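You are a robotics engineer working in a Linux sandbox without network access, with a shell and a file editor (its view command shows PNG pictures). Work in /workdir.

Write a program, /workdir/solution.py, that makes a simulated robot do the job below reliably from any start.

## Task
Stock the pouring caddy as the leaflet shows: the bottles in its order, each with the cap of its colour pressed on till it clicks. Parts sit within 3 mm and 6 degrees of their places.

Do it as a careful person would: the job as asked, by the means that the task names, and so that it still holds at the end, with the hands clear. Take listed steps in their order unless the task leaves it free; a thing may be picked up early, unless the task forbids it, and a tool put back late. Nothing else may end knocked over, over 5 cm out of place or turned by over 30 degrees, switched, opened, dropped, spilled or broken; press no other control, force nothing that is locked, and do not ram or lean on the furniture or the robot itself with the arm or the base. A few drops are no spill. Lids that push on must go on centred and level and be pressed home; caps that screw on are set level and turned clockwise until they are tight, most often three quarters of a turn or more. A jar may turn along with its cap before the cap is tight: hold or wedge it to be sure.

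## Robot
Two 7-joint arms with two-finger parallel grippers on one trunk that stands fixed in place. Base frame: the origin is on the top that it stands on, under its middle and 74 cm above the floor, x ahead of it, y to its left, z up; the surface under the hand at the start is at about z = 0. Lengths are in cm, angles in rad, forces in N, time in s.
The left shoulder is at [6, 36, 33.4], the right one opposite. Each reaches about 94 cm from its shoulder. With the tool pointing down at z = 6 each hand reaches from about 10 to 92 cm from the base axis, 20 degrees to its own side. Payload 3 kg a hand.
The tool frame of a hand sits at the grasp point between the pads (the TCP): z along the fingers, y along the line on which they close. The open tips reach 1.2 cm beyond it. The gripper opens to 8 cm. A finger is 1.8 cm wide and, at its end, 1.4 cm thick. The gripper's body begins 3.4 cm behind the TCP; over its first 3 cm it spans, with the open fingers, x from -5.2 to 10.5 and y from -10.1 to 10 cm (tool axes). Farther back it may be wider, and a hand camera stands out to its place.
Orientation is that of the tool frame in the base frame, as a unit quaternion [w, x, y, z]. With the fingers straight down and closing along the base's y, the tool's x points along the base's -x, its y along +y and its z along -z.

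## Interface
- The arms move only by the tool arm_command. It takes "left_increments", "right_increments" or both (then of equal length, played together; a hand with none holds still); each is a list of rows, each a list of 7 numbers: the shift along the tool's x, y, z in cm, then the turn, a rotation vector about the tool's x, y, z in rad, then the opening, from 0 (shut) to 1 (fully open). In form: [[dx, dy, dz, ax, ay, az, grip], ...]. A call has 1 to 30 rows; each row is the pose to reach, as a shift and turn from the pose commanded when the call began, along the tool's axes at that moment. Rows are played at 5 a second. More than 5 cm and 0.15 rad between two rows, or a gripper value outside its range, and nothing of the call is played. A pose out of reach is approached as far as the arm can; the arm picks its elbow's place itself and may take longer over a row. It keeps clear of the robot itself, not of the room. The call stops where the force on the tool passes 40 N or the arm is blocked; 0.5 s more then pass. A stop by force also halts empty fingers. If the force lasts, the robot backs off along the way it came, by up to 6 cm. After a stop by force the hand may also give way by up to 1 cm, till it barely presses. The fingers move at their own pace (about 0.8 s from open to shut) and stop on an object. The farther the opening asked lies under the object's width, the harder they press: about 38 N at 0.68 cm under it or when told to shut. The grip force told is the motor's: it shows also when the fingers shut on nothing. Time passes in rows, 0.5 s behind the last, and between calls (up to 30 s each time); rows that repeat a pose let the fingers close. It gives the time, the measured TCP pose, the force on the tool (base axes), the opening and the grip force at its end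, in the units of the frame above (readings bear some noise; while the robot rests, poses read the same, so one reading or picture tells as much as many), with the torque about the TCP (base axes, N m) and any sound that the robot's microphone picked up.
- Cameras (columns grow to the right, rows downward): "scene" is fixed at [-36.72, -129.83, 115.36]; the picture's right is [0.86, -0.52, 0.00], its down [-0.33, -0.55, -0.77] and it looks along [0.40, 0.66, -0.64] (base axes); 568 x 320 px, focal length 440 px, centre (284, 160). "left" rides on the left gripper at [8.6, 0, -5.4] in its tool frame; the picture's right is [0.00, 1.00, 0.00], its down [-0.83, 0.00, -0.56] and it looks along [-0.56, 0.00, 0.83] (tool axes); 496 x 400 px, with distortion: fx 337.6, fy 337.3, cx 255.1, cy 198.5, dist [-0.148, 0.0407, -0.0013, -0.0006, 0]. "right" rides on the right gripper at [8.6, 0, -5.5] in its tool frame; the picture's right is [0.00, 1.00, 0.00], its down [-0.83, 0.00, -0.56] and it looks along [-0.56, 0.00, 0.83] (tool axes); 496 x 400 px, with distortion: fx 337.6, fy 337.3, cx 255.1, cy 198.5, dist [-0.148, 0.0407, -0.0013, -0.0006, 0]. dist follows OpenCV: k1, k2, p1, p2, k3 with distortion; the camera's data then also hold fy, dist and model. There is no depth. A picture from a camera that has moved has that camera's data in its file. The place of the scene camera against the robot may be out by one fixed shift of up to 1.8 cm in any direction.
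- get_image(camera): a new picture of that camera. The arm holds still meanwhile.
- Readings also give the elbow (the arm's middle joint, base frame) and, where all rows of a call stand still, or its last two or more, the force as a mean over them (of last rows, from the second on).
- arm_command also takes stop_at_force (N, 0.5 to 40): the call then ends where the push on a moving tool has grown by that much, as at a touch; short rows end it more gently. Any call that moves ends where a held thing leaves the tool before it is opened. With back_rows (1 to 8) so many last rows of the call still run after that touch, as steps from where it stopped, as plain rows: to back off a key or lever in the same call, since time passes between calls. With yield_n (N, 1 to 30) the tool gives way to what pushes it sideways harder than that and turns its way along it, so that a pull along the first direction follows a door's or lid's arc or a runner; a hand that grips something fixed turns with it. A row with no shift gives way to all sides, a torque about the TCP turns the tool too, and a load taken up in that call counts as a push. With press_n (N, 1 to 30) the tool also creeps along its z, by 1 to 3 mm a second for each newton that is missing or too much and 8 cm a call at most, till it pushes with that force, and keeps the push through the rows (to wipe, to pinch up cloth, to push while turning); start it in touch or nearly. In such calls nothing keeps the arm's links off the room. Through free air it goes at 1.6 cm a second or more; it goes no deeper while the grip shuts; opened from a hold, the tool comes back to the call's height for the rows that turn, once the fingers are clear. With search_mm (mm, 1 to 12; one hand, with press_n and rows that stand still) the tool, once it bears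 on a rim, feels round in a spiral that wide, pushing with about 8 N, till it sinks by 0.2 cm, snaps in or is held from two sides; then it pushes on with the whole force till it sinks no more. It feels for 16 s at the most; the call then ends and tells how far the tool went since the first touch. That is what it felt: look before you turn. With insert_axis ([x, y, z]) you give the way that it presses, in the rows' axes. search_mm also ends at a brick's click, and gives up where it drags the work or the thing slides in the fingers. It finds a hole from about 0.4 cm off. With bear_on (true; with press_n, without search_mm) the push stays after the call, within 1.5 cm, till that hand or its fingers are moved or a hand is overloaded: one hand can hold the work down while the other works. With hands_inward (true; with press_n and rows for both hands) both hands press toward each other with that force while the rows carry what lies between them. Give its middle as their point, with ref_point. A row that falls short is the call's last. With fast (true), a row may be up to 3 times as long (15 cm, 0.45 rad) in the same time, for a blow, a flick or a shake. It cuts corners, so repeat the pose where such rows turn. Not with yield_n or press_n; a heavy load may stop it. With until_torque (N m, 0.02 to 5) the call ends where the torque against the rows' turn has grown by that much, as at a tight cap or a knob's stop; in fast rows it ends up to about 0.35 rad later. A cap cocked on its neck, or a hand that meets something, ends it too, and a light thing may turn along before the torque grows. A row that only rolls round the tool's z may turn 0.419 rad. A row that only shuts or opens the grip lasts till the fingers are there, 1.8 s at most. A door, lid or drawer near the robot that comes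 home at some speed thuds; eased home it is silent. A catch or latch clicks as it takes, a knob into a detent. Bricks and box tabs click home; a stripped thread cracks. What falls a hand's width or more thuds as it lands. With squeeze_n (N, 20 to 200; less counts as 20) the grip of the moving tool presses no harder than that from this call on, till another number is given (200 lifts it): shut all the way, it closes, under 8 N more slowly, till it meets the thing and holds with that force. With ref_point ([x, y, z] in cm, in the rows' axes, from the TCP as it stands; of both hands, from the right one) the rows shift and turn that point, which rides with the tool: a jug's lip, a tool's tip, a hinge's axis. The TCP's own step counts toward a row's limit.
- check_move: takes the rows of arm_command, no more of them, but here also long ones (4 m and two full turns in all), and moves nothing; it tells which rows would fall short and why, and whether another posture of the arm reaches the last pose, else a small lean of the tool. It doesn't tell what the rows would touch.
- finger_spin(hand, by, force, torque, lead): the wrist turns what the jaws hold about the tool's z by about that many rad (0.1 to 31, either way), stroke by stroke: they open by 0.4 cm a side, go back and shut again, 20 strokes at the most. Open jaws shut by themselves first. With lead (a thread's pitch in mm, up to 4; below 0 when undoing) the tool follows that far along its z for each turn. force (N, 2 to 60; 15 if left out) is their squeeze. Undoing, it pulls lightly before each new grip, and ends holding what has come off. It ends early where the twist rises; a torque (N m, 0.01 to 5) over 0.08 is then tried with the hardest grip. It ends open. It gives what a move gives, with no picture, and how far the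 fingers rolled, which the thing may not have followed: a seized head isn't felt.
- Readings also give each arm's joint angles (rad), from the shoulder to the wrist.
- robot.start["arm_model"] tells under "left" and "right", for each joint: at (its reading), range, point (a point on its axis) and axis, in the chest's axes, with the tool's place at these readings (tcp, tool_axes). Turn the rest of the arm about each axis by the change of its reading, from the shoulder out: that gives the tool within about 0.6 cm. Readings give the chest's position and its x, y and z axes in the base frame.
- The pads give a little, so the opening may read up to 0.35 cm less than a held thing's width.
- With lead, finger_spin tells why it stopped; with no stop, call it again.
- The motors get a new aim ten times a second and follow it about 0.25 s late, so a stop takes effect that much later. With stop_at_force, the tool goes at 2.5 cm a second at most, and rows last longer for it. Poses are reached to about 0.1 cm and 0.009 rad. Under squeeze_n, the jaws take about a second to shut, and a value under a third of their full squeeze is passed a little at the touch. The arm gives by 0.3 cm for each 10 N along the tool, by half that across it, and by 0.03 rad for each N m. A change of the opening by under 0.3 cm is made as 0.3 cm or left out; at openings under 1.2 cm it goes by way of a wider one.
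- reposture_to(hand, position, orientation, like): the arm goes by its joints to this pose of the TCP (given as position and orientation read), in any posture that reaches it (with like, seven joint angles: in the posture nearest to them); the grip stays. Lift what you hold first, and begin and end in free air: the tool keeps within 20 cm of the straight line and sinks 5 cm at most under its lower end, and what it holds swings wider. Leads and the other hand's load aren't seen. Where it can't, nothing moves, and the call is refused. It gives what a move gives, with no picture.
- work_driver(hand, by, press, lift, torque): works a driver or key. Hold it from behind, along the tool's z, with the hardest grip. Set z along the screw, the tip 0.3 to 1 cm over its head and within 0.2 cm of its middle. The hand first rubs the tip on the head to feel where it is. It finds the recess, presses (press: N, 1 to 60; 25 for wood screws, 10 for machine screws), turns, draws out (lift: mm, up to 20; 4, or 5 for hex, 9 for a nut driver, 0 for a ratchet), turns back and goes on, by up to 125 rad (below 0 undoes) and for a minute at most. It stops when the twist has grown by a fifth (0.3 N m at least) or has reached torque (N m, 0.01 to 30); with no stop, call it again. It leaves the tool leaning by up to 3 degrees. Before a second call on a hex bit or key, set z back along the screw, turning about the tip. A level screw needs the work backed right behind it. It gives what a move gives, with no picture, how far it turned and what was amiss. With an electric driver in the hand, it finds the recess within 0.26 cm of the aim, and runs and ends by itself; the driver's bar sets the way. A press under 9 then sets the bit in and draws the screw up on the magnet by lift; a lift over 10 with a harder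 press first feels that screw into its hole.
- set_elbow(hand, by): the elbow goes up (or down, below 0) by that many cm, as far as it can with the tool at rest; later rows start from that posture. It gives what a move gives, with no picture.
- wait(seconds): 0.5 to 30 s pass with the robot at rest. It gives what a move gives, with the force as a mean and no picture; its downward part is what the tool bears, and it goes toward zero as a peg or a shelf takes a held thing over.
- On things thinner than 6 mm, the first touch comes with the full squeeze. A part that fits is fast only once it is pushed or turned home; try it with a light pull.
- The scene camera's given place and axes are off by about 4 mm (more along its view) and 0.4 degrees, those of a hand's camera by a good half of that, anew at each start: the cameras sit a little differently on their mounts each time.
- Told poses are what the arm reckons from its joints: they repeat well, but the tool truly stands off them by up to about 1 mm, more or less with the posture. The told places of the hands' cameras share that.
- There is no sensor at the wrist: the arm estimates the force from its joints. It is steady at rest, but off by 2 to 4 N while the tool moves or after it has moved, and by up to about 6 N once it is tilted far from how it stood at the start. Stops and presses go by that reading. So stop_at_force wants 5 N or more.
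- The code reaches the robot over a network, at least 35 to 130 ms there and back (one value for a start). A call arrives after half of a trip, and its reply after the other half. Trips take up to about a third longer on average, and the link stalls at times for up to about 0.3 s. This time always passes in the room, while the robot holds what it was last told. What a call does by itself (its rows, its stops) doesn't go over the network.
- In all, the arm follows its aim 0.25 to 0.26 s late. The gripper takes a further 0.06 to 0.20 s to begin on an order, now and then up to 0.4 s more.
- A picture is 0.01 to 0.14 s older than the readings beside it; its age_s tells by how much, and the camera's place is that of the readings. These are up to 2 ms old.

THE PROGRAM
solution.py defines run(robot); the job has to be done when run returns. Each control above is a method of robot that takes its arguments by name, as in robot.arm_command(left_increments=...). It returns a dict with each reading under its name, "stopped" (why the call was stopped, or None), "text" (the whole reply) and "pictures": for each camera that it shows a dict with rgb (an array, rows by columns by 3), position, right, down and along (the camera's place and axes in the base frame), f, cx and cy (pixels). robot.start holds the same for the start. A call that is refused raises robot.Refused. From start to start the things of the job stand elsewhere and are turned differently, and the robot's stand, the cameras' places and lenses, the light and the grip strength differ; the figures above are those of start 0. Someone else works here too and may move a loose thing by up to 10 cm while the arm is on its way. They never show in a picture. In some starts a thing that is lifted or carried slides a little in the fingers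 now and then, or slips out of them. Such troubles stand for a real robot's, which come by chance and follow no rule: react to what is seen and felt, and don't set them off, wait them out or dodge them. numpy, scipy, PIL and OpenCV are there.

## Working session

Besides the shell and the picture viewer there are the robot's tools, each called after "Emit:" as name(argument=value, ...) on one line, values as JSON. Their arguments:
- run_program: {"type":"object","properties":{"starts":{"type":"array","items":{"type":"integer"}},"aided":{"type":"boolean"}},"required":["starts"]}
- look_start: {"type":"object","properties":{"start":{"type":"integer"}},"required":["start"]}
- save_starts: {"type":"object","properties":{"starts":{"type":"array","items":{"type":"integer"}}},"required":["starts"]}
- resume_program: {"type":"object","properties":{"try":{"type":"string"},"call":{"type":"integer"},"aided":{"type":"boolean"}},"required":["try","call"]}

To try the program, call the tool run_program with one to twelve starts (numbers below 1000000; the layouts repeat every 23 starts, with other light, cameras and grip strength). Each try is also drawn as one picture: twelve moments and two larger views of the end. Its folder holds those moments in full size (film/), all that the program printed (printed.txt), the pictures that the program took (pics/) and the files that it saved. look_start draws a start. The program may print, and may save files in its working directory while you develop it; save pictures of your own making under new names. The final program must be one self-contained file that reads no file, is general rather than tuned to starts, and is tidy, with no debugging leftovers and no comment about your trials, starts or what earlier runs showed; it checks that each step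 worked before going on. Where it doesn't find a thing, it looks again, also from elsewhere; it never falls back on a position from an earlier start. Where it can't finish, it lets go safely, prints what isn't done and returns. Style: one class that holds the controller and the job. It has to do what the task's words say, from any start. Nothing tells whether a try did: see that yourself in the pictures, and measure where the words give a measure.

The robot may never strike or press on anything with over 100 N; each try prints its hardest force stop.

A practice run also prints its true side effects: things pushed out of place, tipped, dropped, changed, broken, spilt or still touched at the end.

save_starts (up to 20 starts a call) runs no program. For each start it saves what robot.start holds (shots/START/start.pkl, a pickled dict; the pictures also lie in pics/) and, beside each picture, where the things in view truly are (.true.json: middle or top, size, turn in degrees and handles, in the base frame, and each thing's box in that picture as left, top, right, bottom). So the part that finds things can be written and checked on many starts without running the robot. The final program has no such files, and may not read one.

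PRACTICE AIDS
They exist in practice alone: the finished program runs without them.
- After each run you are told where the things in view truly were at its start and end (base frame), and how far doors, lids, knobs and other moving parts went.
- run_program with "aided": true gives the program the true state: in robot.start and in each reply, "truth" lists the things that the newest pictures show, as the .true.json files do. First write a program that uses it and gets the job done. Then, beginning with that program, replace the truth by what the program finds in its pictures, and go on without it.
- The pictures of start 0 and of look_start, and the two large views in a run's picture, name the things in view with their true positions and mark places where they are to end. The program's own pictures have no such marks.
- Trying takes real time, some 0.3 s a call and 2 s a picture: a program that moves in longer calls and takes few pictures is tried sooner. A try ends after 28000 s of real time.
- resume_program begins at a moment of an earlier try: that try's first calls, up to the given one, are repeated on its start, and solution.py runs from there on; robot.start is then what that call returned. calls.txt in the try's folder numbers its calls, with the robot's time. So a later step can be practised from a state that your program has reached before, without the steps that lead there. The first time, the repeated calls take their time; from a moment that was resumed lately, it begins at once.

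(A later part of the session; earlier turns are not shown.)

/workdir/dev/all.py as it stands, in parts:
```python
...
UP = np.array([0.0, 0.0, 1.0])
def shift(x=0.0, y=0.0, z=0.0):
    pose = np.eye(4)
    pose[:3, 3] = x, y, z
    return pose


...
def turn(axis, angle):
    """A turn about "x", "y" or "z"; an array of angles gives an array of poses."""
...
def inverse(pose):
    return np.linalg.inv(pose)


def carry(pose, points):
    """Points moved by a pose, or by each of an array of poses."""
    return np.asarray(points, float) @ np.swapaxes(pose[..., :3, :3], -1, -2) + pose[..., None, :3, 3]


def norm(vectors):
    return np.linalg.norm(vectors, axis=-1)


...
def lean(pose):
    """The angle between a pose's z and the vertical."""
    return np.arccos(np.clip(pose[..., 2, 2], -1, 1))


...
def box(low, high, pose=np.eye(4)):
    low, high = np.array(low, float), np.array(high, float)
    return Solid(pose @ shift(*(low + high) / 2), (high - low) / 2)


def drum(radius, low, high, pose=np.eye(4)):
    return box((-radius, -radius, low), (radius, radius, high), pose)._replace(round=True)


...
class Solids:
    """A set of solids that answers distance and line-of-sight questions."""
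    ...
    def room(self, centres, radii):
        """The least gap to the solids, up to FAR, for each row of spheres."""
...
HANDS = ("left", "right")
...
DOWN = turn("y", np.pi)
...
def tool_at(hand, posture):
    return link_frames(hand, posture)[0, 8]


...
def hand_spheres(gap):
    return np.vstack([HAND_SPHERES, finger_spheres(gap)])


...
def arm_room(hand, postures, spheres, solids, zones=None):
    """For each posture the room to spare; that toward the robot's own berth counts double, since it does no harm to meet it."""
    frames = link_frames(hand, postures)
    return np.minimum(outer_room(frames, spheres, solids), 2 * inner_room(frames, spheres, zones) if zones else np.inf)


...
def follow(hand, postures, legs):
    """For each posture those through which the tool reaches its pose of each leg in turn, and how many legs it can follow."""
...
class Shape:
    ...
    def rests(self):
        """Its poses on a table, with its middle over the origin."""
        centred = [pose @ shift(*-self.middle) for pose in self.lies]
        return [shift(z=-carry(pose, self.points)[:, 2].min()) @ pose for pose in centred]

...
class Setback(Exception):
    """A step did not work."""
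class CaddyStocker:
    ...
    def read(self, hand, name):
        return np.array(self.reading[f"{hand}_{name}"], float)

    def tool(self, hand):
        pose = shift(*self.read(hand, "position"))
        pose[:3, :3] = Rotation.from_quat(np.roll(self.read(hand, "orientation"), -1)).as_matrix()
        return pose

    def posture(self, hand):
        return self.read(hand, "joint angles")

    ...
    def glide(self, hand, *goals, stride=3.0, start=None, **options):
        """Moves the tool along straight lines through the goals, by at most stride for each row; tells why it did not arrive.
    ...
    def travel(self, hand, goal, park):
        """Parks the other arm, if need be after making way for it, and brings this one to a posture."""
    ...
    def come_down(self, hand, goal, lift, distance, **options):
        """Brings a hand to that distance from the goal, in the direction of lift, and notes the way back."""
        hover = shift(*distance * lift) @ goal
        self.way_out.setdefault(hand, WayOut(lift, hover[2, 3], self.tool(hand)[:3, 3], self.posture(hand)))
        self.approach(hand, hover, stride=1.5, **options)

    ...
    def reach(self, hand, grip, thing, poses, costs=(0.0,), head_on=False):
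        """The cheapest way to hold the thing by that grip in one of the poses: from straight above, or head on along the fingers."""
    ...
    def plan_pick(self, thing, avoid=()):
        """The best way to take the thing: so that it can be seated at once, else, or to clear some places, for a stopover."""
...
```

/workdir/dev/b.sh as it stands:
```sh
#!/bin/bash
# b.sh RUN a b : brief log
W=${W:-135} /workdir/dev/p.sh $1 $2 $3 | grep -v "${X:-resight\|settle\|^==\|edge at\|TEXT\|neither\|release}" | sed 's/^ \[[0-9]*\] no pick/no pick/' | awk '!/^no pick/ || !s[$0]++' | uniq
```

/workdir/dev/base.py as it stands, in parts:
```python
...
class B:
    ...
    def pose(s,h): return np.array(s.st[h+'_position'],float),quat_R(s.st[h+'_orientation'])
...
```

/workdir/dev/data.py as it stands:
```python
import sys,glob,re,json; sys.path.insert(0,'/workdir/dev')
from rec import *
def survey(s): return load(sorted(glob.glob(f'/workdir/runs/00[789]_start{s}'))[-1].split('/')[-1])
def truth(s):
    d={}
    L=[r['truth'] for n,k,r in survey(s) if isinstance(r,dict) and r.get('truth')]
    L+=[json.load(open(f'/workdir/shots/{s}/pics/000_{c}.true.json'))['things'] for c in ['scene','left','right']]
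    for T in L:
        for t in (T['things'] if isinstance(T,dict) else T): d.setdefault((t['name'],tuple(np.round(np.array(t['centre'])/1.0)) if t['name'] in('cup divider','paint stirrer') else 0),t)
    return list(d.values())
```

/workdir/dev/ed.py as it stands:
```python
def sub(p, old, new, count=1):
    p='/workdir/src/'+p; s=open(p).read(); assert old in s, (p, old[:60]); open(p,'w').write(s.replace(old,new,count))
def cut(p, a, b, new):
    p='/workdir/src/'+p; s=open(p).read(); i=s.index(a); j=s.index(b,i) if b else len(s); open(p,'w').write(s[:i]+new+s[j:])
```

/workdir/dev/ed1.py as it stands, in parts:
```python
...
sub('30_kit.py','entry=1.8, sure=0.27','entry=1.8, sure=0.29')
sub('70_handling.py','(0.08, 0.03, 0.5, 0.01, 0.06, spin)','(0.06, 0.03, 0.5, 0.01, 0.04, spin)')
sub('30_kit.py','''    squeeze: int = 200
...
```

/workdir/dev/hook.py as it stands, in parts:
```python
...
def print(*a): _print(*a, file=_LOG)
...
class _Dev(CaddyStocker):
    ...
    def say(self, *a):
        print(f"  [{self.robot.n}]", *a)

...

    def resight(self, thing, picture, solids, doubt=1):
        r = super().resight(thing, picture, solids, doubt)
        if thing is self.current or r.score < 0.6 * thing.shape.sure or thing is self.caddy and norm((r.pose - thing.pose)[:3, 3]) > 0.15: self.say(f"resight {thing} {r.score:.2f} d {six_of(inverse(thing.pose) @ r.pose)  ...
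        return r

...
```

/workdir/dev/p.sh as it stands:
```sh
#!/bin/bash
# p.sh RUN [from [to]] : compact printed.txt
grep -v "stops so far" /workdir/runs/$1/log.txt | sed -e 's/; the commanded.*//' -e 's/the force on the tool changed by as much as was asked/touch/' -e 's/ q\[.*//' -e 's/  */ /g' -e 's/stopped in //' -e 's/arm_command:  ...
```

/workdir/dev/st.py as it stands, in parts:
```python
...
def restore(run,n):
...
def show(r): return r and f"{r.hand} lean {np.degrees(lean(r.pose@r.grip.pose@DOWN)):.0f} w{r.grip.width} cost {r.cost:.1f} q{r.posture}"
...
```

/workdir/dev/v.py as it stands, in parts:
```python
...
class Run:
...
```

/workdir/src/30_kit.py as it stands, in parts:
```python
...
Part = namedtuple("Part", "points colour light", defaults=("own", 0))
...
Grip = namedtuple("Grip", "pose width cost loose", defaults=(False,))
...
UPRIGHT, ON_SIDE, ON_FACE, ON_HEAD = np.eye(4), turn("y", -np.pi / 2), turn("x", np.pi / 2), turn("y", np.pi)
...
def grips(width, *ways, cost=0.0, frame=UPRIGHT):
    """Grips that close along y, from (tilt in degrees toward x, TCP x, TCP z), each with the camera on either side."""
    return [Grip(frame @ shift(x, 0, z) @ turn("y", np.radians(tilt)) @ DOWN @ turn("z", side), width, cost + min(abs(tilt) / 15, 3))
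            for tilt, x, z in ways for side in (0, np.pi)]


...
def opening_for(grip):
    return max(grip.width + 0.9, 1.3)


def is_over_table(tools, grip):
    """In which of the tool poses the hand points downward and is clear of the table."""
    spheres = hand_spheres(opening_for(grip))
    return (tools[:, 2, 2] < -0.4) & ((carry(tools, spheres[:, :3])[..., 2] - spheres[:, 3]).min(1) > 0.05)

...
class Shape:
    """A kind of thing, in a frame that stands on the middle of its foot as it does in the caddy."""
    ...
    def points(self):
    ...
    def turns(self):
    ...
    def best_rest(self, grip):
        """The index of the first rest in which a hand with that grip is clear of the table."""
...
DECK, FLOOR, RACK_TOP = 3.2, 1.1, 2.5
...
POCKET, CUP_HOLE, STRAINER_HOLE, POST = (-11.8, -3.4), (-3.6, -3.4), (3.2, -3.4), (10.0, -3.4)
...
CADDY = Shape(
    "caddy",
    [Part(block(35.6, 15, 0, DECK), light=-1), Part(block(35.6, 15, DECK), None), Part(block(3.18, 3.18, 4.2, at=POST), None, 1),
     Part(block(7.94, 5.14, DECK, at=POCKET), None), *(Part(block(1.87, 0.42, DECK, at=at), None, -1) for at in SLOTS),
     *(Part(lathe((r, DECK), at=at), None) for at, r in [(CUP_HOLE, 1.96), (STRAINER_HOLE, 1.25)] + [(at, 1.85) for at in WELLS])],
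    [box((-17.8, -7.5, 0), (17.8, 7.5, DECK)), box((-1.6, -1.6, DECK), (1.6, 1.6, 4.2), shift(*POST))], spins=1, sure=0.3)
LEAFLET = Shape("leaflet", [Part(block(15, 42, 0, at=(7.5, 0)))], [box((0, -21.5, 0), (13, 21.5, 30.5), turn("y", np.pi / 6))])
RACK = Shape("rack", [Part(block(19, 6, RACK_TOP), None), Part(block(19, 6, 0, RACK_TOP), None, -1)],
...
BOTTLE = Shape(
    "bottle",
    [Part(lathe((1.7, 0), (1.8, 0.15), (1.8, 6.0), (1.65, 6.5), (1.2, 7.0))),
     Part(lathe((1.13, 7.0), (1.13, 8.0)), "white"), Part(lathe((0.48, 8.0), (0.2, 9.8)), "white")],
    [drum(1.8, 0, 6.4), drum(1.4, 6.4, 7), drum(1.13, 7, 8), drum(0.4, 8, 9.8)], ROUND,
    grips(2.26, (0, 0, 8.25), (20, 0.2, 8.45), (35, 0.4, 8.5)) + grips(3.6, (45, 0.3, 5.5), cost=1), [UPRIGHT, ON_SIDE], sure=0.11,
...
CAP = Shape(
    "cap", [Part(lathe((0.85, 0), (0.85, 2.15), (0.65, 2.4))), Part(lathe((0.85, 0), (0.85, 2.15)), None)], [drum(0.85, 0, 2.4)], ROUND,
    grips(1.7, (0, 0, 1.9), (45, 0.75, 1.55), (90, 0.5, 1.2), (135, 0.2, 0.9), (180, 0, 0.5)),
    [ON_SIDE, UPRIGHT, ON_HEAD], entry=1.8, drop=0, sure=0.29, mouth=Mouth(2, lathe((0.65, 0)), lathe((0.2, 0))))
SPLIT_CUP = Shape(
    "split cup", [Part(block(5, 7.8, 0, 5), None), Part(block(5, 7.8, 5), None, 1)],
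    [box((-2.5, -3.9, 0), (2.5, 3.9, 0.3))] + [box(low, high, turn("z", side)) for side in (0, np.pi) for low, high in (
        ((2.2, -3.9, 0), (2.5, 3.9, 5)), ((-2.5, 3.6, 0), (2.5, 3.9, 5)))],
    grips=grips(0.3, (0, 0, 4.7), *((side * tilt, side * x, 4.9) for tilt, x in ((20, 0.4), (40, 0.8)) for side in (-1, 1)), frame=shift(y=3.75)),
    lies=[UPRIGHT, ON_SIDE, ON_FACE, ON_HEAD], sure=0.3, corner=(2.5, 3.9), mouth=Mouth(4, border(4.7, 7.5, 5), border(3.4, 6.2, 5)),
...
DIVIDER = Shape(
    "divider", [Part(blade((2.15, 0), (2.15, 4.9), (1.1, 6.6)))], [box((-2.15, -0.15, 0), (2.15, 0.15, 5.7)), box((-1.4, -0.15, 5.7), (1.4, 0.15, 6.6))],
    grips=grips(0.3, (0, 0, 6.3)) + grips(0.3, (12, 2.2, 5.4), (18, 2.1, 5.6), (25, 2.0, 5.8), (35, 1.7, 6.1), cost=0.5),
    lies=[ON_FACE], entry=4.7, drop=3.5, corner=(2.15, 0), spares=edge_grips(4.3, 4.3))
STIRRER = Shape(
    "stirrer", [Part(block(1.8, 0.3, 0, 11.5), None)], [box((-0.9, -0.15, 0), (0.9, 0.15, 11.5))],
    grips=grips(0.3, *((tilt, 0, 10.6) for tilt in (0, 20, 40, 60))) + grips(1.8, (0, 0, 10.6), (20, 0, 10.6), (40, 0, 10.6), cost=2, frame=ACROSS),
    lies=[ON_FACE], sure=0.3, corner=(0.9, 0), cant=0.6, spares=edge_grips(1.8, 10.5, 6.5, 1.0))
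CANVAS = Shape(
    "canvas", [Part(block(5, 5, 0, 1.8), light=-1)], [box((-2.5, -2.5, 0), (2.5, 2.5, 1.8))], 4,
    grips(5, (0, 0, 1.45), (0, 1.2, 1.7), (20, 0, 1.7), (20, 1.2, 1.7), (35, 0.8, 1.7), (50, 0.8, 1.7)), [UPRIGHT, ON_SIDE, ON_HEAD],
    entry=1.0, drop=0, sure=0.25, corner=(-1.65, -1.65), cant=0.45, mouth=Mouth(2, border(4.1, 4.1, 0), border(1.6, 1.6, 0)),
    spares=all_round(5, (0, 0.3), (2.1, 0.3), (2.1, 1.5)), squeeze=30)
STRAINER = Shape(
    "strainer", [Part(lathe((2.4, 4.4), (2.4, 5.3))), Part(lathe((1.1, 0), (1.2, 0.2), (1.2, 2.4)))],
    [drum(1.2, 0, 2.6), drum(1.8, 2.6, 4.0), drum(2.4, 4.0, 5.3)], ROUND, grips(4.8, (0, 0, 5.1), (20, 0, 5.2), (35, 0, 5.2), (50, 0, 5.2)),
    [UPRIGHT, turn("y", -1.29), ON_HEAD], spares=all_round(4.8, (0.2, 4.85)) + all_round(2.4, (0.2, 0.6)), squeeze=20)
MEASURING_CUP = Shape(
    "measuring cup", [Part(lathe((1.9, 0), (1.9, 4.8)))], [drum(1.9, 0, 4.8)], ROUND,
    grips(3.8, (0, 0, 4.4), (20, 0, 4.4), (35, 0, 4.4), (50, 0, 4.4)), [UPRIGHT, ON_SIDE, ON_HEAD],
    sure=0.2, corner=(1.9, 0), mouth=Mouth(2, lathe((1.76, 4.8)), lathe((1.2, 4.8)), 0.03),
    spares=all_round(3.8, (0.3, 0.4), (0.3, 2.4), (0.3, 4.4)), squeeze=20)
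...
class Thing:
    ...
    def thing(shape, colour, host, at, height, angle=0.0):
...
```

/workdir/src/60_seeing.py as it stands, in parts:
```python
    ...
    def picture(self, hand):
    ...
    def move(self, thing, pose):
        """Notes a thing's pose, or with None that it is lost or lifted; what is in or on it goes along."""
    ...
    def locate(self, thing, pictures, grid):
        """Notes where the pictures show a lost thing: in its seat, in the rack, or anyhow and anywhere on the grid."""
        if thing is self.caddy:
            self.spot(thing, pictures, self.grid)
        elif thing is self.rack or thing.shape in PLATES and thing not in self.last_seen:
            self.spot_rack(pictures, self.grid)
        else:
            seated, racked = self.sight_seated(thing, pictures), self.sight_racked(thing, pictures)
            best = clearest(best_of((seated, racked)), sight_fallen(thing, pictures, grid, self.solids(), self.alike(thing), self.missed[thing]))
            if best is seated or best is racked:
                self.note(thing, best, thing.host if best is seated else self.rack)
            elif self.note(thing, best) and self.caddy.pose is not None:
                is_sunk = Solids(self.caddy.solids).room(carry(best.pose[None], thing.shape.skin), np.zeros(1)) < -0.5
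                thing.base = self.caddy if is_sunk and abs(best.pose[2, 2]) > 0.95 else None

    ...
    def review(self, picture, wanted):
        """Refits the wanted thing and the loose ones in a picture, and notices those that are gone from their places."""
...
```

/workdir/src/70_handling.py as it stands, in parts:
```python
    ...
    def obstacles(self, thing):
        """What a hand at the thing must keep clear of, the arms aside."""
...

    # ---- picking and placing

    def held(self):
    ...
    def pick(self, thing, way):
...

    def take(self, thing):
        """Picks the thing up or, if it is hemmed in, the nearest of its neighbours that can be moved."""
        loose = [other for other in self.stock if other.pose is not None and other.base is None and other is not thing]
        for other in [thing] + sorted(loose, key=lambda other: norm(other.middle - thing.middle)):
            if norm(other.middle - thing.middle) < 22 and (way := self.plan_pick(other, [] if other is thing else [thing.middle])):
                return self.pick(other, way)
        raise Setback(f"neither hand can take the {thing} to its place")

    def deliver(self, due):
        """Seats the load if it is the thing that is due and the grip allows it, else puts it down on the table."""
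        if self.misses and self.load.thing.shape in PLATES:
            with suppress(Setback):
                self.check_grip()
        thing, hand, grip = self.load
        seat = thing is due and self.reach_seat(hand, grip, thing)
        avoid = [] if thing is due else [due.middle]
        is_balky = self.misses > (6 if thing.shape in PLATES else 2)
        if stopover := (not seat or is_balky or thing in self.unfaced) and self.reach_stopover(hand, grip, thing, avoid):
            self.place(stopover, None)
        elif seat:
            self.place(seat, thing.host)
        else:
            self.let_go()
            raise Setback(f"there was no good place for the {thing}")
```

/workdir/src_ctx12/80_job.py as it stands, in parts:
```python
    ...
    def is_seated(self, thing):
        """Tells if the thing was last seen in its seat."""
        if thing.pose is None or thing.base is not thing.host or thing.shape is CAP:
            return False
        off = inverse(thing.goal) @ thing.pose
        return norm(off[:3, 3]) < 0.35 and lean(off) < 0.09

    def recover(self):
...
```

```bash
cd /workdir/dev; export OMP_NUM_THREADS=1 OPENBLAS_NUM_THREADS=1; sed -n 125,140p ../src/30_kit.py; cat > /tmp/t.py <<'EOF'
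import sys; sys.path.insert(0,'/workdir/dev')
from st import *
c=restore('024_start38',617); cap=c.stock[11]; print(cap.middle,lean(cap.pose))
for g in CAP.grips[::2]:
    sp=hand_spheres(opening_for(g)); out=[]
    for rest in CAP.rests:
        t=rest@CAP.turns@g.pose; z=(carry(t,sp[:,:3])[...,2]-sp[:,3]).min(1); ok=t[:,2,2]<-0.4
        out.append(round(z[ok].max(),2) if ok.any() else None)
    print(round(np.degrees(lean(g.pose@DOWN))),CAP.best_rest(g),out,[show(c.reach(h,g,cap,[cap.pose],head_on=True)) for h in HANDS][1])
print(show(c.plan_pick(cap)))
EOF
python3 /tmp/t.py
```

```text
        hands = [hand_spheres(opening_for(grip)) for grip in self.spares]
        return [grip for grip, hand in zip(self.spares, hands) if Solids(self.solids).room(carry(grip.pose[None], hand[:, :3]), hand[:, 3]) > 0.2]

    @cached_property
    def ways_in(self):
        """For each corner that can lead: that corner, and the poses over the rim that edge it in.

        They are: canted above the opening, the corner dipped into it, the corner pressed against
        the opening's sides, upright, and centred.
        """
        ways, dip = [], 0.65 * self.cant
        for spin, side in itertools.product(self.turns[::max(self.spins // 12, 1)], (1, -1)):
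            half = np.array([side * self.corner[0], self.corner[1], 0])
            corner, slope, outward = carry(spin, [half * np.sign(self.corner[0]), np.divide(
                self.cant / 2 * np.sign(self.corner[0]), half, out=np.zeros(3), where=half != 0), np.sign(half)])
            canted = shift(*corner) @ motion(np.r_[0, 0, 0, np.cross(UP, slope)]) @ shift(*-corner)
[38.   32.21  1.2 ] 3.141592653589793
0 1 [None, np.float64(0.7), None] None
45 1 [np.float64(-2.19), np.float64(0.11), None] None
90 0 [np.float64(0.15), None, None] None
135 3 [np.float64(-0.39), None, np.float64(-2.44)] None
180 2 [None, None, np.float64(0.7)] right lean 0 w1.7 cost 3.4 q[ 1.13  0.84  0.    1.25 -0.    1.05 -1.49]
right lean 0 w1.7 cost 3.4 q[ 1.13  0.84  0.    1.25 -0.    1.05 -1.49]
```

```bash
cd /workdir/dev; export OMP_NUM_THREADS=1 OPENBLAS_NUM_THREADS=1; sed -i 's/CAP.grips\[::2\]/CAP.grips[1::2]/; s/round(z\[ok\].max(),2)/float(round(z[ok].max(),2))/' /tmp/t.py; python3 /tmp/t.py; grep -n -A6 "def best_rest" ../src/30_kit.py; grep -n "135" ../src_ctx*/30_kit.py | grep "1.7" | cut -c1-200
```

```text
[38.   32.21  1.2 ] 3.141592653589793
0 1 [None, 0.7, None] None
45 0 [0.16, -2.39, None] None
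90 0 [0.15, None, None] None
135 2 [-2.67, None, 0.06] right lean 45 w1.7 cost 4.9 q[0.92 0.96 0.03 1.16 0.8  1.25 1.11]
180 2 [None, None, 0.7] right lean 0 w1.7 cost 3.4 q[ 1.13  0.84  0.    1.25 -0.    1.05 -1.49]
right lean 0 w1.7 cost 3.4 q[ 1.13  0.84  0.    1.25 -0.    1.05 -1.49]
151:    def best_rest(self, grip):
152-        """The index of the first rest in which a hand with that grip is clear of the table."""
153-        return next((index for index, rest in enumerate(self.rests) if is_over_table(rest @ self.turns @ grip.pose, grip).any()), len(self.rests))
154-
155-    @cached_property
156-    def spheres(self):
157-        half = self.points.max(0) - self.middle
../src_ctx10/30_kit.py:190:    grips(1.7, (0, 0, 1.9), (45, 0.75, 1.55), (90, 0.5, 1.2), (135, 0.2, 0.9), (180, 0, 0.5)),
../src_ctx11/30_kit.py:190:    grips(1.7, (0, 0, 1.9), (45, 0.75, 1.55), (90, 0.5, 1.2), (135, 0.2, 0.9), (180, 0, 0.5)),
../src_ctx12/30_kit.py:190:    grips(1.7, (0, 0, 1.9), (45, 0.75, 1.55), (90, 0.5, 1.2), (135, 0.2, 0.9), (180, 0, 0.5)),
../src_ctx5/30_kit.py:119:    grips(1.7, (0, 0, 1.9), (45, 0.75, 1.55), (90, 0.5, 1.2), (135, 0.2, 0.9), (180, 0, 0.5)),
../src_ctx6/30_kit.py:162:    grips(1.7, (0, 0, 1.9), (45, 0.75, 1.55), (90, 0.5, 1.2), (135, 0.2, 0.9), (180, 0, 0.5)),
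../src_ctx7/30_kit.py:171:    grips(1.7, (0, 0, 1.9), (45, 0.75, 1.55), (90, 0.5, 1.2), (135, 0.2, 0.9), (180, 0, 0.5)),
../src_ctx8/30_kit.py:181:    grips(1.7, (0, 0, 1.9), (45, 0.75, 1.55), (90, 0.5, 1.2), (135, 0.2, 0.9), (180, 0, 0.5)),
../src_ctx9/30_kit.py:182:    grips(1.7, (0, 0, 1.9), (45, 0.75, 1.55), (90, 0.5, 1.2), (135, 0.2, 0.9), (180, 0, 0.5)),
```

```bash
cd /workdir/dev; export OMP_NUM_THREADS=1 OPENBLAS_NUM_THREADS=1; cat > /tmp/t.py <<'EOF'
import sys; sys.path.insert(0,'/workdir/dev')
from lib import *
res=[]
for tilt in range(112,137,2):
  for x in np.arange(0.3,0.95,0.05):
    for z in np.arange(-0.2,1.0,0.1):
      g=grips(1.7,(tilt,x,z))[1]; sp=hand_spheres(opening_for(g)); out=[]
      for rest in CAP.rests[::2]:
        t=rest@CAP.turns@g.pose; zz=(carry(t,sp[:,:3])[...,2]-sp[:,3]).min(1); ok=t[:,2,2]<-0.4
        out.append(zz[ok].max() if ok.any() else -9)
      p=carry(inverse(g.pose),np.c_[np.zeros(44),np.zeros(44),np.linspace(0,2.15,44)])
      L=((abs(p[:,0])<0.9)&(p[:,2]>-0.55)&(p[:,2]<1.1)).sum()*0.05
      res.append((min(out),L,tilt,x,z,*out))
res=np.array(res)
for L in (0.9,1.0,1.1,1.2,1.3,1.4):
    r=res[res[:,1]>=L]; print(r[np.argmax(r[:,0])])
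for g in CAP.grips[1::2]:
      p=carry(inverse(g.pose),np.c_[np.zeros(44),np.zeros(44),np.linspace(0,2.15,44)])
      print(((abs(p[:,0])<0.9)&(p[:,2]>-0.55)&(p[:,2]<1.1)).sum()*0.05)
EOF
python3 /tmp/t.py
```

```text
[  0.19   0.9  122.     0.8    0.1    0.19   0.26]
[  0.16   1.   122.     0.8    0.2    0.19   0.16]
[  0.14   1.1  122.     0.75   0.2    0.14   0.16]
[  0.09   1.2  122.     0.7    0.2    0.09   0.16]
[  0.06   1.3  122.     0.7    0.3    0.09   0.06]
[ -0.01   1.45 122.     0.6    0.3   -0.01   0.06]
1.35
1.35
1.85
2.2
1.6500000000000001
```

```bash
cd /workdir/dev; export OMP_NUM_THREADS=1 OPENBLAS_NUM_THREADS=1; cat > /tmp/e.py <<'EOF'
from ed import *
sub('30_kit.py', '(135, 0.2, 0.9)', '(122, 0.72, 0.2)')
sub('80_job.py', '''        return norm(off[:3, 3]) < 0.35 and lean(off) < 0.09
''', '''        return norm(off[:3, 3] * (0.6, 0.6, 1) if thing in self.done else off[:3, 3]) < 0.35 and lean(off) < 0.09
''')
EOF
PYTHONPATH=. python3 /tmp/e.py; sed -n 140,152p ../src/30_kit.py; cat > t91.py <<'EOF'
from lib import *
for sh in (BOTTLE,CAP,SPLIT_CUP,DIVIDER,STIRRER,CANVAS,STRAINER,MEASURING_CUP):
    rests=list(sh.rests)+[shift(z=-carry(l,sh.points)[:,2].min())@l for l in sh.lies if not any(np.allclose(l[:3,:3],r[:3,:3]) for r in sh.rests)]
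    for i,rest in enumerate(rests):
        G=[(g,k) for k,gs in enumerate((sh.grips,sh.spare_grips)) for g in gs]; ok=[]
        for g,k in G:
            t=rest@sh.turns@g.pose; m=is_over_table(t,g)&(norm((t[:,:3,3]-carry(rest,[sh.middle]))[:,:2])<=sh.lever)
            if m.any(): ok.append((sh.best_rest(g),k,np.degrees(lean(t[m]@DOWN)).min()))
        print(sh.name,i,f"lean {np.degrees(lean(rest)):.0f}",{r:(sum(o[0]==r for o in ok),round(min(o[2] for o in ok if o[0]==r))) for r in sorted({o[0] for o in ok})})
EOF
python3 t91.py
```

```text
            canted = shift(*corner) @ motion(np.r_[0, 0, 0, np.cross(UP, slope)]) @ shift(*-corner)
            steps = shifts([out * outward - depth * UP for out, depth in ((-0.3, -0.3), (-0.3, dip), (0.2, dip), (0.2, dip + 0.25), (0, dip + 0.45))])
            ways.append((corner, steps @ ([canted] * 3 + [UPRIGHT] * 2)))
        return ways

    @cached_property
    def rests(self):
        """Its poses on a table, with its middle over the origin."""
        centred = [pose @ shift(*-self.middle) for pose in self.lies]
        return [shift(z=-carry(pose, self.points)[:, 2].min()) @ pose for pose in centred]

    def best_rest(self, grip):
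        """The index of the first rest in which a hand with that grip is clear of the table."""
bottle 0 lean 0 {0: (17, 0)}
bottle 1 lean 90 {0: (4, 30), 1: (17, 0)}
cap 0 lean 90 {0: (5, 0)}
cap 1 lean 0 {1: (3, 0)}
cap 2 lean 180 {0: (1, 58), 2: (2, 0)}
split cup 0 lean 0 {0: (27, 0)}
split cup 1 lean 90 {0: (2, 50)}
split cup 2 lean 90 {0: (6, 30), 2: (28, 0)}
split cup 3 lean 180 {2: (6, 30), 3: (11, 0)}
divider 0 lean 90 {0: (10, 0)}
stirrer 0 lean 90 {0: (29, 0)}
canvas 0 lean 0 {0: (15, 0)}
canvas 1 lean 90 {0: (2, 40), 1: (47, 0)}
canvas 2 lean 180 {1: (1, 45), 2: (9, 0)}
strainer 0 lean 0 {0: (17, 0)}
strainer 1 lean 74 {0: (9, 14), 1: (13, 1)}
strainer 2 lean 180 {2: (9, 0)}
measuring cup 0 lean 0 {0: (24, 0)}
measuring cup 1 lean 90 {0: (4, 30), 1: (32, 0)}
measuring cup 2 lean 180 {1: (3, 45), 2: (14, 0)}
```

```bash
cd /workdir/dev; sed -n 60,160p ../src/10_geometry.py; sed -n 238,275p ../src/30_kit.py
```

```text
    return np.linalg.inv(pose)


def carry(pose, points):
    """Points moved by a pose, or by each of an array of poses."""
    return np.asarray(points, float) @ np.swapaxes(pose[..., :3, :3], -1, -2) + pose[..., None, :3, 3]


def norm(vectors):
    return np.linalg.norm(vectors, axis=-1)


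def unit(vectors):
    return vectors / np.maximum(norm(vectors), 1e-9)[..., None]


def around(count):
    return np.arange(count) * 2 * np.pi / count


def heading(vector):
    return np.arctan2(vector[1], vector[0])


def lean(pose):
    """The angle between a pose's z and the vertical."""
    return np.arccos(np.clip(pose[..., 2, 2], -1, 1))


# A box, or a cylinder about its z, grown all round by pad.
Solid = namedtuple("Solid", "pose half round pad", defaults=(False, 0.0))


def box(low, high, pose=np.eye(4)):
    low, high = np.array(low, float), np.array(high, float)
    return Solid(pose @ shift(*(low + high) / 2), (high - low) / 2)


def drum(radius, low, high, pose=np.eye(4)):
    return box((-radius, -radius, low), (radius, radius, high), pose)._replace(round=True)


def floor_at(level):
    return box((-200, -200, -50), (200, 200, level))


def balls(spheres):
    return [Solid(shift(*sphere[:3]), np.zeros(3), False, sphere[3]) for sphere in spheres]


def sphere_gap(centres, radii, others, other_radii):
    """For each row the least gap between two sets of spheres."""
    squares = (centres ** 2).sum(2)[:, :, None] + (others ** 2).sum(2)[:, None] - 2 * centres @ np.swapaxes(others, 1, 2)
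    return (np.sqrt(np.abs(squares)) - radii[:, None] - other_radii).min((1, 2), initial=Solids.FAR)


class Solids:
    """A set of solids that answers distance and line-of-sight questions."""
    FAR = 5.0

    def __init__(self, solids):
        poses, self.half, self.round, self.pad = (np.array(column) for column in zip(*solids))
        self.axes, self.middle = poses[:, :3, :3], poses[:, :3, 3]
        self.bound = norm(self.half) + self.pad

    def room(self, centres, radii):
        """The least gap to the solids, up to FAR, for each row of spheres."""
        if centres.size > 40000 and len(centres) > 1:
            return np.concatenate([self.room(half, radii) for half in np.array_split(centres, 2)])
        points = centres.reshape(-1, 3)
        radii = np.broadcast_to(radii, centres.shape[:-1]).ravel()
        apart = (points ** 2).sum(1)[:, None] + (self.middle ** 2).sum(1) - 2 * points @ self.middle.T
        i, j = np.nonzero(apart < (radii[:, None] + self.bound + self.FAR) ** 2)
        local = np.abs(np.einsum("nab,na->nb", self.axes[j], points[i] - self.middle[j]))
        out = local - self.half[j]
        is_round = self.round[j]
        out[is_round, 0] = norm(local[is_round, :2]) - self.half[j[is_round], 0]
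        out[is_round, 1] = -99.0
        gaps = norm(np.maximum(out, 0)) + np.minimum(out.max(1), 0) - self.pad[j] - radii[i]
        least = np.full(len(centres), self.FAR)
        np.minimum.at(least, i // centres.shape[1], gaps)
        return least

    def hide(self, eye, points, grow=0.0):
        """Which points the solids hide from the eye."""
        rays = points - eye
        to_middle = self.middle - eye
        along = np.clip(rays @ to_middle.T / (rays ** 2).sum(1)[:, None], 0, 1)
        miss = (to_middle ** 2).sum(1) - 2 * along * (rays @ to_middle.T) + along ** 2 * (rays ** 2).sum(1)[:, None]
        i, j = np.nonzero(miss < (self.bound + grow) ** 2)
        start = np.einsum("nab,na->nb", self.axes[j], -to_middle[j])
        way = np.einsum("nab,na->nb", self.axes[j], rays[i]) + 1e-9
        half = self.half[j] + (self.pad[j] + grow)[:, None]
        ends = np.sort([(-half - start) / way, (half - start) / way], axis=0)
        enter, leave = np.maximum(ends[0].max(1), 0), np.minimum(ends[1].min(1), 1)
        nearest = np.clip(-(start * way)[:, :2].sum(1) / (way[:, :2] ** 2).sum(1), enter, leave)
        off_axis = norm(start[:, :2] + nearest[:, None] * way[:, :2])
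        hit = (enter < leave) & (~self.round[j] | (off_axis < half[:, 0]))
        return np.bincount(i[hit], minlength=len(points)) > 0


        return f"{self.colour} {self.shape.name}"

    @property
    def middle(self):
        return carry(self.pose, [self.shape.middle])[0]

    @property
    def probes(self):
        return carry(self.pose, self.shape.probes)

    @property
    def solids(self):
        return [solid._replace(pose=self.pose @ solid.pose) for solid in self.shape.solids]

    @property
    def is_level(self):
        """Tells if it is taken to lie in one of its rests."""
        return np.isclose(np.array(self.shape.lies)[:, 2, 2], self.pose[2, 2], 0, 1e-6).any()

    @property
    def goal(self):
        return self.host.pose @ self.seat


def stock_list(caddy):
    """The things that go into the caddy, in the order of the leaflet's steps."""
    def thing(shape, colour, host, at, height, angle=0.0):
        return Thing(shape, colour, None, host, shift(*at, height) @ turn("z", angle))

    bottles = [thing(BOTTLE, colour, caddy, well, FLOOR) for colour, well in zip(ORDER, WELLS)]
    cup = thing(SPLIT_CUP, "white", caddy, POCKET, FLOOR, np.pi / 2)
    return [*bottles, *(thing(CAP, bottle.colour, bottle, (0, 0), 8.0) for bottle in bottles),
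            cup, *(thing(DIVIDER, "teal", cup, (0, rib), 0.3) for rib in RIBS),
            thing(CANVAS, "black", caddy, POST, DECK), thing(STRAINER, "pink", caddy, STRAINER_HOLE, FLOOR),
            thing(MEASURING_CUP, "sky", caddy, CUP_HOLE, FLOOR), *(thing(STIRRER, "birch", caddy, slot, FLOOR) for slot in SLOTS)]
```

```bash
cd /workdir/dev; export OMP_NUM_THREADS=1 OPENBLAS_NUM_THREADS=1; cat > /tmp/e.py <<'EOF'
from ed import *
sub('30_kit.py', '''    [box((-17.8, -7.5, 0), (17.8, 7.5, DECK)), box((-1.6, -1.6, DECK), (1.6, 1.6, 4.2), shift(*POST))], spins=1, sure=0.3)
''', '''    [box((x0, y0, 0), (x1, y1, top)) for x0, x1, y0, y1, top in (
        (-7.83, 17.8, -7.5, 7.5, DECK), (-17.8, -7, -0.83, 7.5, DECK), (-17.8, -7, -7.5, -5.97, DECK), (-17.8, -15.77, -7.5, 0, DECK),
        (-17.8, -7, -7.5, 0, FLOOR), (8.4, 11.6, -5, -1.8, 4.2))], spins=1, sure=0.3)
''')
sub('30_kit.py', '''    [UPRIGHT, turn("y", -1.29), ON_HEAD], spares''', '''    [UPRIGHT, turn("y", -1.29), turn("y", -2.0), ON_HEAD],  # Let go in the third way, it tips over into the second.
    spares''')
sub('60_seeing.py', '''                is_sunk = Solids(self.caddy.solids).room(carry(best.pose[None], thing.shape.skin), np.zeros(1)) < -0.5
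''', '''                is_sunk = (np.abs(carry(inverse(self.caddy.pose) @ best.pose, thing.shape.skin)) < CADDY.points.max(0) * (1, 1, 0) + (-0.5, -0.5, 2.7)).all(1).any()
''')
sub('70_handling.py', '''    # ---- picking and placing
''', '''    def plan_drag(self, thing):
        """A way to set the shut fingers on a thing and a pull that takes it to where there is more room: the best of random tries."""
        grip, scene, own = Grip(DOWN, 0, 0), self.obstacles(thing), Solids(thing.solids)
        spheres, skin = hand_spheres(opening_for(grip)), carry(thing.pose, thing.shape.skin) + 0.4 * UP
        spins, tilts, ways, lengths = self.rng.uniform((0, -0.5, 0, 1), (2 * np.pi, 0.9, 2 * np.pi, 9), (3000, 4)).T
        tools = shift(*thing.middle) @ turn("z", spins) @ turn("y", tilts) @ DOWN @ shift(z=-1.2)
        pulls, sunk = turn("z", ways)[:, :3, 0] * lengths[:, None], np.arange(len(tools))
        while len(sunk):
            tools[sunk, 2, 3] += 0.1
            sunk = sunk[own.room(carry(tools[sunk], spheres[:, :3]), spheres[:, 3]) < 0.25]
        costs = 2 * np.abs(tilts) - scene.room((thing.middle + pulls)[:, None] + UP, np.array([7.0])) + 0.1 * norm(thing.middle + pulls - self.grid.mean((0, 1)))
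        usable, least = np.argsort(costs), min(scene.room(skin[None], np.zeros(1))[0], 0.2) - 0.05
        for share in (0, 0.15, 0.3, 0.5, 0.75, 1):
            runs = share * pulls[usable, None]
            usable = usable[(scene.room(skin + runs, np.zeros(1)) > least) & (scene.room(carry(tools[usable], spheres[:, :3]) + runs - 0.3 * UP, spheres[:, 3]) > 0)]
        fingertip = Thing(Shape("spot", [Part(np.zeros((1, 3)))], [drum(0, 0, 0)], spins=1), "")
        for index, hand in itertools.product(usable[:40], HANDS):
            if way := self.reach(hand, grip, fingertip, [tools[index] @ DOWN], head_on=False):
                start = tool_at(hand, way.posture)
                legs = [np.linspace(a, b, 8)[1:, None] for a, b in ((start, tools[index]), (tools[index], shift(*pulls[index]) @ tools[index]))]
                path, count = follow(hand, way.posture[None], np.vstack(legs))
                if count == 14 and arm_room(hand, path[0], spheres[:7], *self.scene(hand, way.park, 0, thing)).min() > 0:
                    return way, pulls[index]
        raise Setback(f"neither hand can get at the {thing}")

    # ---- picking and placing
''')
cut('70_handling.py', '    def take(self', '    def deliver(self', '''    def drag(self, thing, way, pull):
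        """Presses lightly on a thing with the shut fingers and pulls it along."""
        hand = way.hand
        self.travel(hand, way.posture, way.park)
        self.review(self.picture(hand), thing)
        self.opening[hand] = 0.0
        self.come_down(hand, way.pose @ way.grip.pose, UP, 0.5)
        self.glide(hand, shift(z=-1.3) @ self.tool(hand), stride=0.15, stop_at_force=5)
        pressed = shift(z=-0.2) @ self.tool(hand)
        self.glide(hand, pressed, shift(*pull) @ pressed, stride=0.7, stop_at_force=18)
        self.move(thing, shift(*(self.tool(hand) - pressed)[:3, 3]) @ thing.pose)
        self.move(thing, None)
        thing.base = None

    def blockers(self, thing):
        """The fewest of the nearest loose things without which the thing could be picked up, the farthest of them first."""
        loose = [other for other in self.stock if other.pose is not None and other.base is None and other is not thing]
        near = sorted((other for other in loose if norm(other.middle - thing.middle) < 22), key=lambda other: norm(other.middle - thing.middle))
        poses, count = [other.pose for other in near], len(near)
        for other in near:
            other.pose = None
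        while count and self.plan_pick(thing):
            count -= 1
            near[count].pose = poses[count]
        for other, pose in zip(near, poses):
            other.pose = pose
        return near[count::-1] if count < len(near) else []

    def take(self, thing):
        """Picks the thing up. If it is hemmed in, picks up what is in the way instead, or else drags it free."""
        if way := self.plan_pick(thing):
            return self.pick(thing, way)
        for other in self.blockers(thing):
            if way := self.plan_pick(other, [thing.middle]):
                return self.pick(other, way)
        self.drag(thing, *self.plan_drag(thing))
        raise Setback(f"the {thing} had to be dragged free")

''')
EOF
PYTHONPATH=. python3 /tmp/e.py; cat > t92.py <<'EOF'
from st import *
for run,n,i in (('024_start54',229,3),)+tuple(eval(a) for a in sys.argv[1:]):
    c=restore(run,n); t=c.stock[i]; print(run,t,t.middle,np.degrees(lean(t.pose)),t.base); t0=time.time()
    print(show(c.plan_pick(t)),[str(b) for b in c.blockers(t)],time.time()-t0)
    for k in range(3):
        try: w,p=c.plan_drag(t); print(show(w),p,(w.pose@w.grip.pose)[:3,3],time.time()-t0)
        except Setback as e: print(e,time.time()-t0)
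EOF
python3 t92.py; grep -n "no pick\|locate yellow cap" ../runs/022_start45/log.txt | head -5; grep -l "neither" ../runs/02[0-4]*/log.txt
```

```text
024_start54 purple bottle [28.55  5.63  5.  ] 89.99999999999878 None
None [] 0.33103442192077637
left lean 5 w0 cost 1.9 q[ 1.16 -0.12 -0.24  2.73 -0.06  0.63 -0.01] [ 8.72 -1.12  0.  ] [28.62  5.53  8.39] 7.855623483657837
left lean 1 w0 cost 2.3 q[ 1.14 -0.15 -0.22  2.8  -0.07  0.48  0.16] [ 8.16 -2.23  0.  ] [28.55  5.64  8.3 ] 15.072569370269775
left lean 5 w0 cost 1.9 q[ 1.18 -0.12 -0.26  2.73 -0.06  0.62  0.  ] [ 8.55 -2.53  0.  ] [28.62  5.54  8.39] 22.89828634262085
153:  [382] locate yellow cap [0.   0.22] False  cpu 8
154:  [391] locate yellow cap [0.  0.3] [26.94 61.64  2.92] lean 22 level False base None  cpu 14
158:  [394] no pick for yellow cap [26.84 61.78  2.75]
163:  [401] no pick for yellow cap [26.84 61.78  2.75]
173:  [432] no pick for yellow cap [26.84 61.78  2.75]
../runs/021_start0/log.txt
../runs/021_start20/log.txt
../runs/021_start22/log.txt
../runs/021_start5/log.txt
../runs/021_start8/log.txt
../runs/022_start45/log.txt
../runs/024_start38/log.txt
../runs/024_start49/log.txt
../runs/024_start54/log.txt
```

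```bash
cd /workdir/dev; export OMP_NUM_THREADS=1 OPENBLAS_NUM_THREADS=1; for r in 021_start0 021_start20 021_start22 021_start5 021_start8 022_start45 024_start49; do echo $r $(grep "no pick" ../runs/$r/log.txt | awk '!s[$5 $6]++' | head -3 | tr -s ' ' | tr '\n' ';'); done; ls ../runs | grep -c .; ls ../runs | grep "^02[13]" | tr '\n' ' '
```

```text
021_start0 [159] no pick for birch stirrer [46.28 -8.65 3.61];
021_start20 [96] no pick for teal divider [48.65 13.07 1.5 ];
021_start22 [160] no pick for teal divider [51.6 53.09 1.56];
021_start5 [136] no pick for teal divider [38.42 17.55 0.15];
021_start8 [127] no pick for teal divider [50.77 19.34 0.15];
022_start45 [394] no pick for yellow cap [26.84 61.78 2.75];
024_start49 [1912] no pick for green bottle [34.56 55.81 4.9 ]; [1912] no pick for sky measuring cup [27.25 49.97 4.4 ]; [1912] no pick for birch stirrer [41.89 39. 2.65];
115
021_start0 021_start1 021_start11 021_start13 021_start16 021_start20 021_start22 021_start5 021_start8 021_start9 
```

```bash
cd /workdir/dev; export OMP_NUM_THREADS=1 OPENBLAS_NUM_THREADS=1; cat > t92.py <<'EOF'
from st import *
for run,n,i in map(eval,sys.argv[1:]):
    c=restore(run,n); t=c.stock[i]
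    if t.pose is None:
        c=restore(run,min(k for k in Run(run).states if k>n)); t=c.stock[i]
    print(run,t,t.middle,round(np.degrees(lean(t.pose))),t.base); t0=time.time()
    w=c.plan_pick(t); print('  ',show(w),w or [str(b) for b in c.blockers(t)],round(time.time()-t0)) if not w else print('  ',show(w))
    try: w,p=c.plan_drag(t); print('  ',show(w),p,(w.pose@w.grip.pose)[:3,3],round(time.time()-t0))
    except Setback as e: print('  ',e,round(time.time()-t0))
EOF
for r in 021_start0 021_start20 021_start22 021_start5 021_start8; do grep -m1 -n "^== .*\(stirrer\|divider\)" ../runs/$r/log.txt; done; python3 t92.py "'022_start45',401,8" "'021_start0',159,18" "'021_start20',96,13" "'021_start22',160,14" "'021_start5',136,13" "'021_start8',127,13" 2>&1 | cut -c1-200
```

```text
16:== [72] t=105 real=125 teal divider
17:== [72] t=107 real=124 teal divider
17:== [74] t=105 real=121 teal divider
31:== [108] t=171 real=193 teal divider
29:== [103] t=162 real=165 teal divider
022_start45 yellow cap [26.84 61.78  2.75] 24 None
   None [] 10
   left lean 21 w0 cost 9.7 q[ 0.79 -0.58 -1.76  2.49  2.66 -0.47 -0.88] [ 1.08 -2.07  0.  ] [26.42 61.89  5.37] 15
021_start0 birch stirrer [46.39 -8.33  3.42] 87 None
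   None [] 0
   left lean 2 w0 cost 3.0 q[ 0.04  0.57  0.82  2.02 -0.56  0.78 -0.6 ] [0.03 8.72 0.  ] [46.4  -8.29  5.42] 6
021_start20 teal divider [48.65 13.07  1.5 ] 90 None
   None [] 0
   left lean 2 w0 cost 2.9 q[ 1.    0.14 -0.49  2.47  0.09  0.52  0.53] [ 0.62 -3.53  0.  ] [48.61 13.06  4.1 ] 3
021_start22 teal divider [51.39 53.09  1.46] 105 None
   None [] 0
   left lean 0 w0 cost 3.3 q[-0.21  0.13 -0.15  2.45  0.04  0.56  0.12] [-0.02  1.23  0.  ] [51.39 53.09  3.76] 2
021_start5 teal divider [38.45 17.41  0.15] 90 None
   right lean 0 w4.3 cost 6.8 q[ 1.04  0.43 -0.02  1.97  0.01  0.75 -0.22]
   right lean 5 w0 cost 2.8 q[ 1.07  0.49 -0.06  1.86  0.11  0.85  0.64] [-1.79 -6.45  0.  ] [38.55 17.44  1.85] 5
021_start8 teal divider [50.87 19.32  0.15] 90 None
   None [] 0
   left lean 3 w0 cost 3.6 q[ 0.44  0.14 -0.08  2.43  0.02  0.63 -0.05] [-3.62  3.61  0.  ] [50.93 19.29  1.85] 2
```

```bash
cd /workdir/dev; python3 - <<'EOF'
s=open('hook.py').read()
s=s.replace("    def resight(self, thing, picture","""    def drag(self, thing, way, pull):
        self.say(f"drag {thing} {thing.middle} {way.hand} lean {np.degrees(lean(way.pose)):.0f} pull {pull} from {way.pose[:3, 3]}")
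        super().drag(thing, way, pull)
        self.say(f"dragged to {self.tool(way.hand)[:3, 3]} F {self.read(way.hand, 'wrist_force')}")

    def resight(self, thing, picture""",1)
open('hook.py','w').write(s)
EOF
python3 build.py dev only=3 resume=024_start54:203
```

```text
resume_program call = 203
2256 lines
```

Emit:
resume_program(try="024_start54", call=203, aided=true)

```text
start 54: the program ran to its end; ended at 717 s after 174 calls; force stops 0; side effects: none; picture: runs/025_start54/film.png
truly, at the start (base frame, cm): pouring caddy middle [22.1, 8.5, 2.1], turned -113.0 degrees; red paint bottle middle [29.6, 46.3, 4.9], turned -75.0 degrees; orange paint bottle middle [49.0, 40.9, 4.9], turned -29.0 degrees; yellow paint bottle middle [41.9, 30.1, 4.9], turned -47.0 degrees; green paint bottle middle [41.9, 37.4, 4.9], turned 70.0 degrees; blue paint bottle middle [18.9, 34.7, 4.9], turned -102.0 degrees; purple paint bottle middle [40.7, 21.1, 4.9], turned -119.0 degrees; split cup middle [20.8, -36.4, 2.5], turned -130.0 degrees; cup divider middle [47.6, 13.5, 3.8], turned -86.0 degrees; paint stirrer middle [48.4, 3.7, 6.3], turned 4.0 degrees; cup divider middle [48.0, 8.5, 3.8], turned -86.0 degrees; paint stirrer middle [48.8, -1.3, 6.3], turned 4.0 degrees; measuring cup middle [40.0, -0.3, 2.4], turned -174.0 degrees; flower strainer middle [28.5, -24.4, 2.7], turned -130.0 degrees; small black canvas middle [8.8, -21.6, 0.9], turned 112.0 degrees; red spout cap middle [44.0, -9.9, 0.9], turned -143.0 degrees
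truly, at the end (base frame, cm): pouring caddy middle [22.1, 8.5, 2.1], turned -113.0 degrees; red paint bottle middle [29.1, 14.3, 6.0], turned -141.0 degrees; orange paint bottle middle [49.0, 40.9, 4.9], turned -29.0 degrees; yellow paint bottle middle [27.0, 9.3, 6.0], turned -69.0 degrees; green paint bottle middle [31.1, 19.3, 6.0], turned 78.0 degrees; blue paint bottle middle [18.9, 34.7, 4.9], turned -102.0 degrees; purple paint bottle middle [25.0, 4.4, 6.0], turned -136.0 degrees; split cup middle [20.8, -36.4, 2.5], turned -130.0 degrees; cup divider middle [47.6, 13.5, 3.8], turned -86.0 degrees; paint stirrer middle [48.4, 3.7, 6.3], turned 4.0 degrees; cup divider middle [48.0, 8.5, 3.8], turned -86.0 degrees; paint stirrer middle [48.8, -1.3, 6.3], turned 4.0 degrees; measuring cup middle [50.0, -41.8, 2.4], turned 89.0 degrees; flower strainer middle [28.5, -24.4, 2.7], turned -130.0 degrees; small black canvas middle [8.8, -21.6, 0.9], turned 112.0 degrees; red spout cap middle [44.0, -9.9, 0.9], turned -143.0 degrees
not done: ['orange bottle', 'blue bottle', 'green cap', 'red cap', 'yellow cap', 'purple cap', 'orange cap', 'blue cap', 'white split cup', 'teal divider', 'teal divider', 'black canvas', 'pink strainer', 'sky measuring cup', 'birch stirrer', 'birch stirrer']
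END calls 377 t=717 real=597 cpu=123
```

```bash
cd /workdir/dev; r=$(ls ../runs | tail -1); echo $r; W=190 ./b.sh $r 0 9999 | head -40; python3 build.py dev only=8 resume=022_start45:391
```

```text
025_start54
 [213] locate purple bottle [0.07 0.6 ] [28.63 5.73 5. ] lean 90 level True base None purple bottle err [-0.07 0.03 0.2 ] tilt 91 cpu 11
no pick for purple bottle [28.63 5.73 5. ]
 [213] drag purple bottle [28.63 5.73 5. ] left lean 13 pull [6.9 0.83 0. ] from [28.77 5.51 8.47]
 [224] STOP row 9 (left hand): touch
 [225] dragged to [35.66 6.36 7.54] F [-0.5 0.1 -0.6]
purple bottle: the purple bottle had to be dragged free
 [244] locate purple bottle [0. 0.46] [37.24 0.56 1.8 ] lean 90 level True base None purple bottle err [-0.06 -0.14 0.1 ] tilt 91 cpu 10
no pick for purple bottle [37.24 0.56 1.8 ]
 [244] pick purple bottle [37.24 0.56 1.8 ] right lean 0 w3.6 cost 6.4
 [244] pick purple bottle [37.24 0.56 1.8 ] right lean 15 w3.6 cost 6.0
 [244] pick purple bottle [37.24 0.56 1.8 ] right lean 15 w3.6 cost 6.3
 [244] pick purple bottle [37.24 0.56 1.8 ] right lean 15 w3.6 cost 6.0
 [244] pick purple bottle [37.24 0.56 1.8 ] right lean 0 w3.6 cost 6.1
 [244] pick sky measuring cup [39.82 -0.28 2.4 ] right lean 0 w3.8 cost 1.8
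purple bottle: the sky measuring cup has shifted
no pick for purple bottle [37.18 0.71 1.8 ]
 [247] pick purple bottle [37.18 0.71 1.8 ] right lean 15 w3.6 cost 6.7
 [247] pick purple bottle [37.18 0.71 1.8 ] right lean 0 w3.6 cost 6.7
 [247] pick purple bottle [37.18 0.71 1.8 ] right lean 15 w3.6 cost 6.5
 [247] pick purple bottle [37.18 0.71 1.8 ] right lean 15 w3.6 cost 6.3
 [247] pick sky measuring cup [41.07 -1.11 2.4 ] right lean 0 w3.8 cost 1.7
 [256] put stopover [50. -41.85 0. ] cost 2.2
 [259] aim [0.54 0.54 0.54] gap 3.74 dgrip [-0. 0. -0.01] [-0.02 0.05 0. ] dhost None sky measuring cup err [-0.08 -0.05 -0. ] tilt 0 
 [260] STOP row 8 (right hand): the held thing left the tool
purple bottle: the sky measuring cup is not in the fingers
 [274] locate sky measuring cup [0. 0.33] [49.99 -41.76 2.4 ] lean 0 level True base None sky measuring cup err [-0.01 0.04 0. ] tilt 0 cpu 7
 [274] pick purple bottle [37.28 0.69 1.8 ] right lean 15 w3.6 cost 7.1
 [284] put stopover [34. -14.75 1.8 ] cost 14.4
 [289] aim [0.27 0.3 0.31] gap 3.37 dgrip [-0.02 -0.01 0.01] [0.08 -0.48 -0.02] dhost None purple bottle err [-0. 0.11 0.04] tilt 91 
 [292] aim [0.29 0.31 0.31] gap 3.37 dgrip [-0.01 -0. 0. ] [0.02 -0.16 -0.01] dhost None purple bottle err [-0.05 0.08 0.03] tilt 91 
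 [297] pick purple bottle [34. -9.85 1.8 ] right lean 45 w3.6 cost 9.2
 [310] put seat [24.84 4.21 1.1 ] cost 7.2
 [316] aim [0.23 0.49 0.53] gap 3.26 dgrip [0.17 0. 0.32] [0.02 -2.7 -0.01] dhost [0.13 -0.23 0. ] purple bottle err [-0.12 0.03 -0.06] tilt 1 brown caddy err [0.04 -0.4 0. ] tilt 0
 [319] aim [0.53 0.53 0.53] gap 3.26 dgrip [0. -0. 0.] [-0.02 -0.03 0.02] dhost [-0.02 0.16 0. ] purple bottle err [-0.04 -0.03 -0.04] tilt 3 brown caddy err [0.03 -0.25 0. ] tilt 0
 [325] STOP row 3 (right hand): touch
 [326] STOP row 2 (right hand): it sank and bears again, or is held from two sides
 [332] seated purple bottle False [0.02 0.01 0.01] [0.01 -0.05 0.06 0.55 -0.52 0. ] 
 [343] locate purple bottle [0.44 0.31] [24.82 4.29 6.01] lean 1 level False base brown caddy purple bottle err [-0.08 -0.01 0.01] tilt 0 cpu 10
 [343] pick purple bottle [24.82 4.29 6.01] right lean 1 w2.26 cost 1.4
 [352] put seat [25.03 3.96 1.1 ] cost 1.5
resume_program call = 390
2256 lines
```

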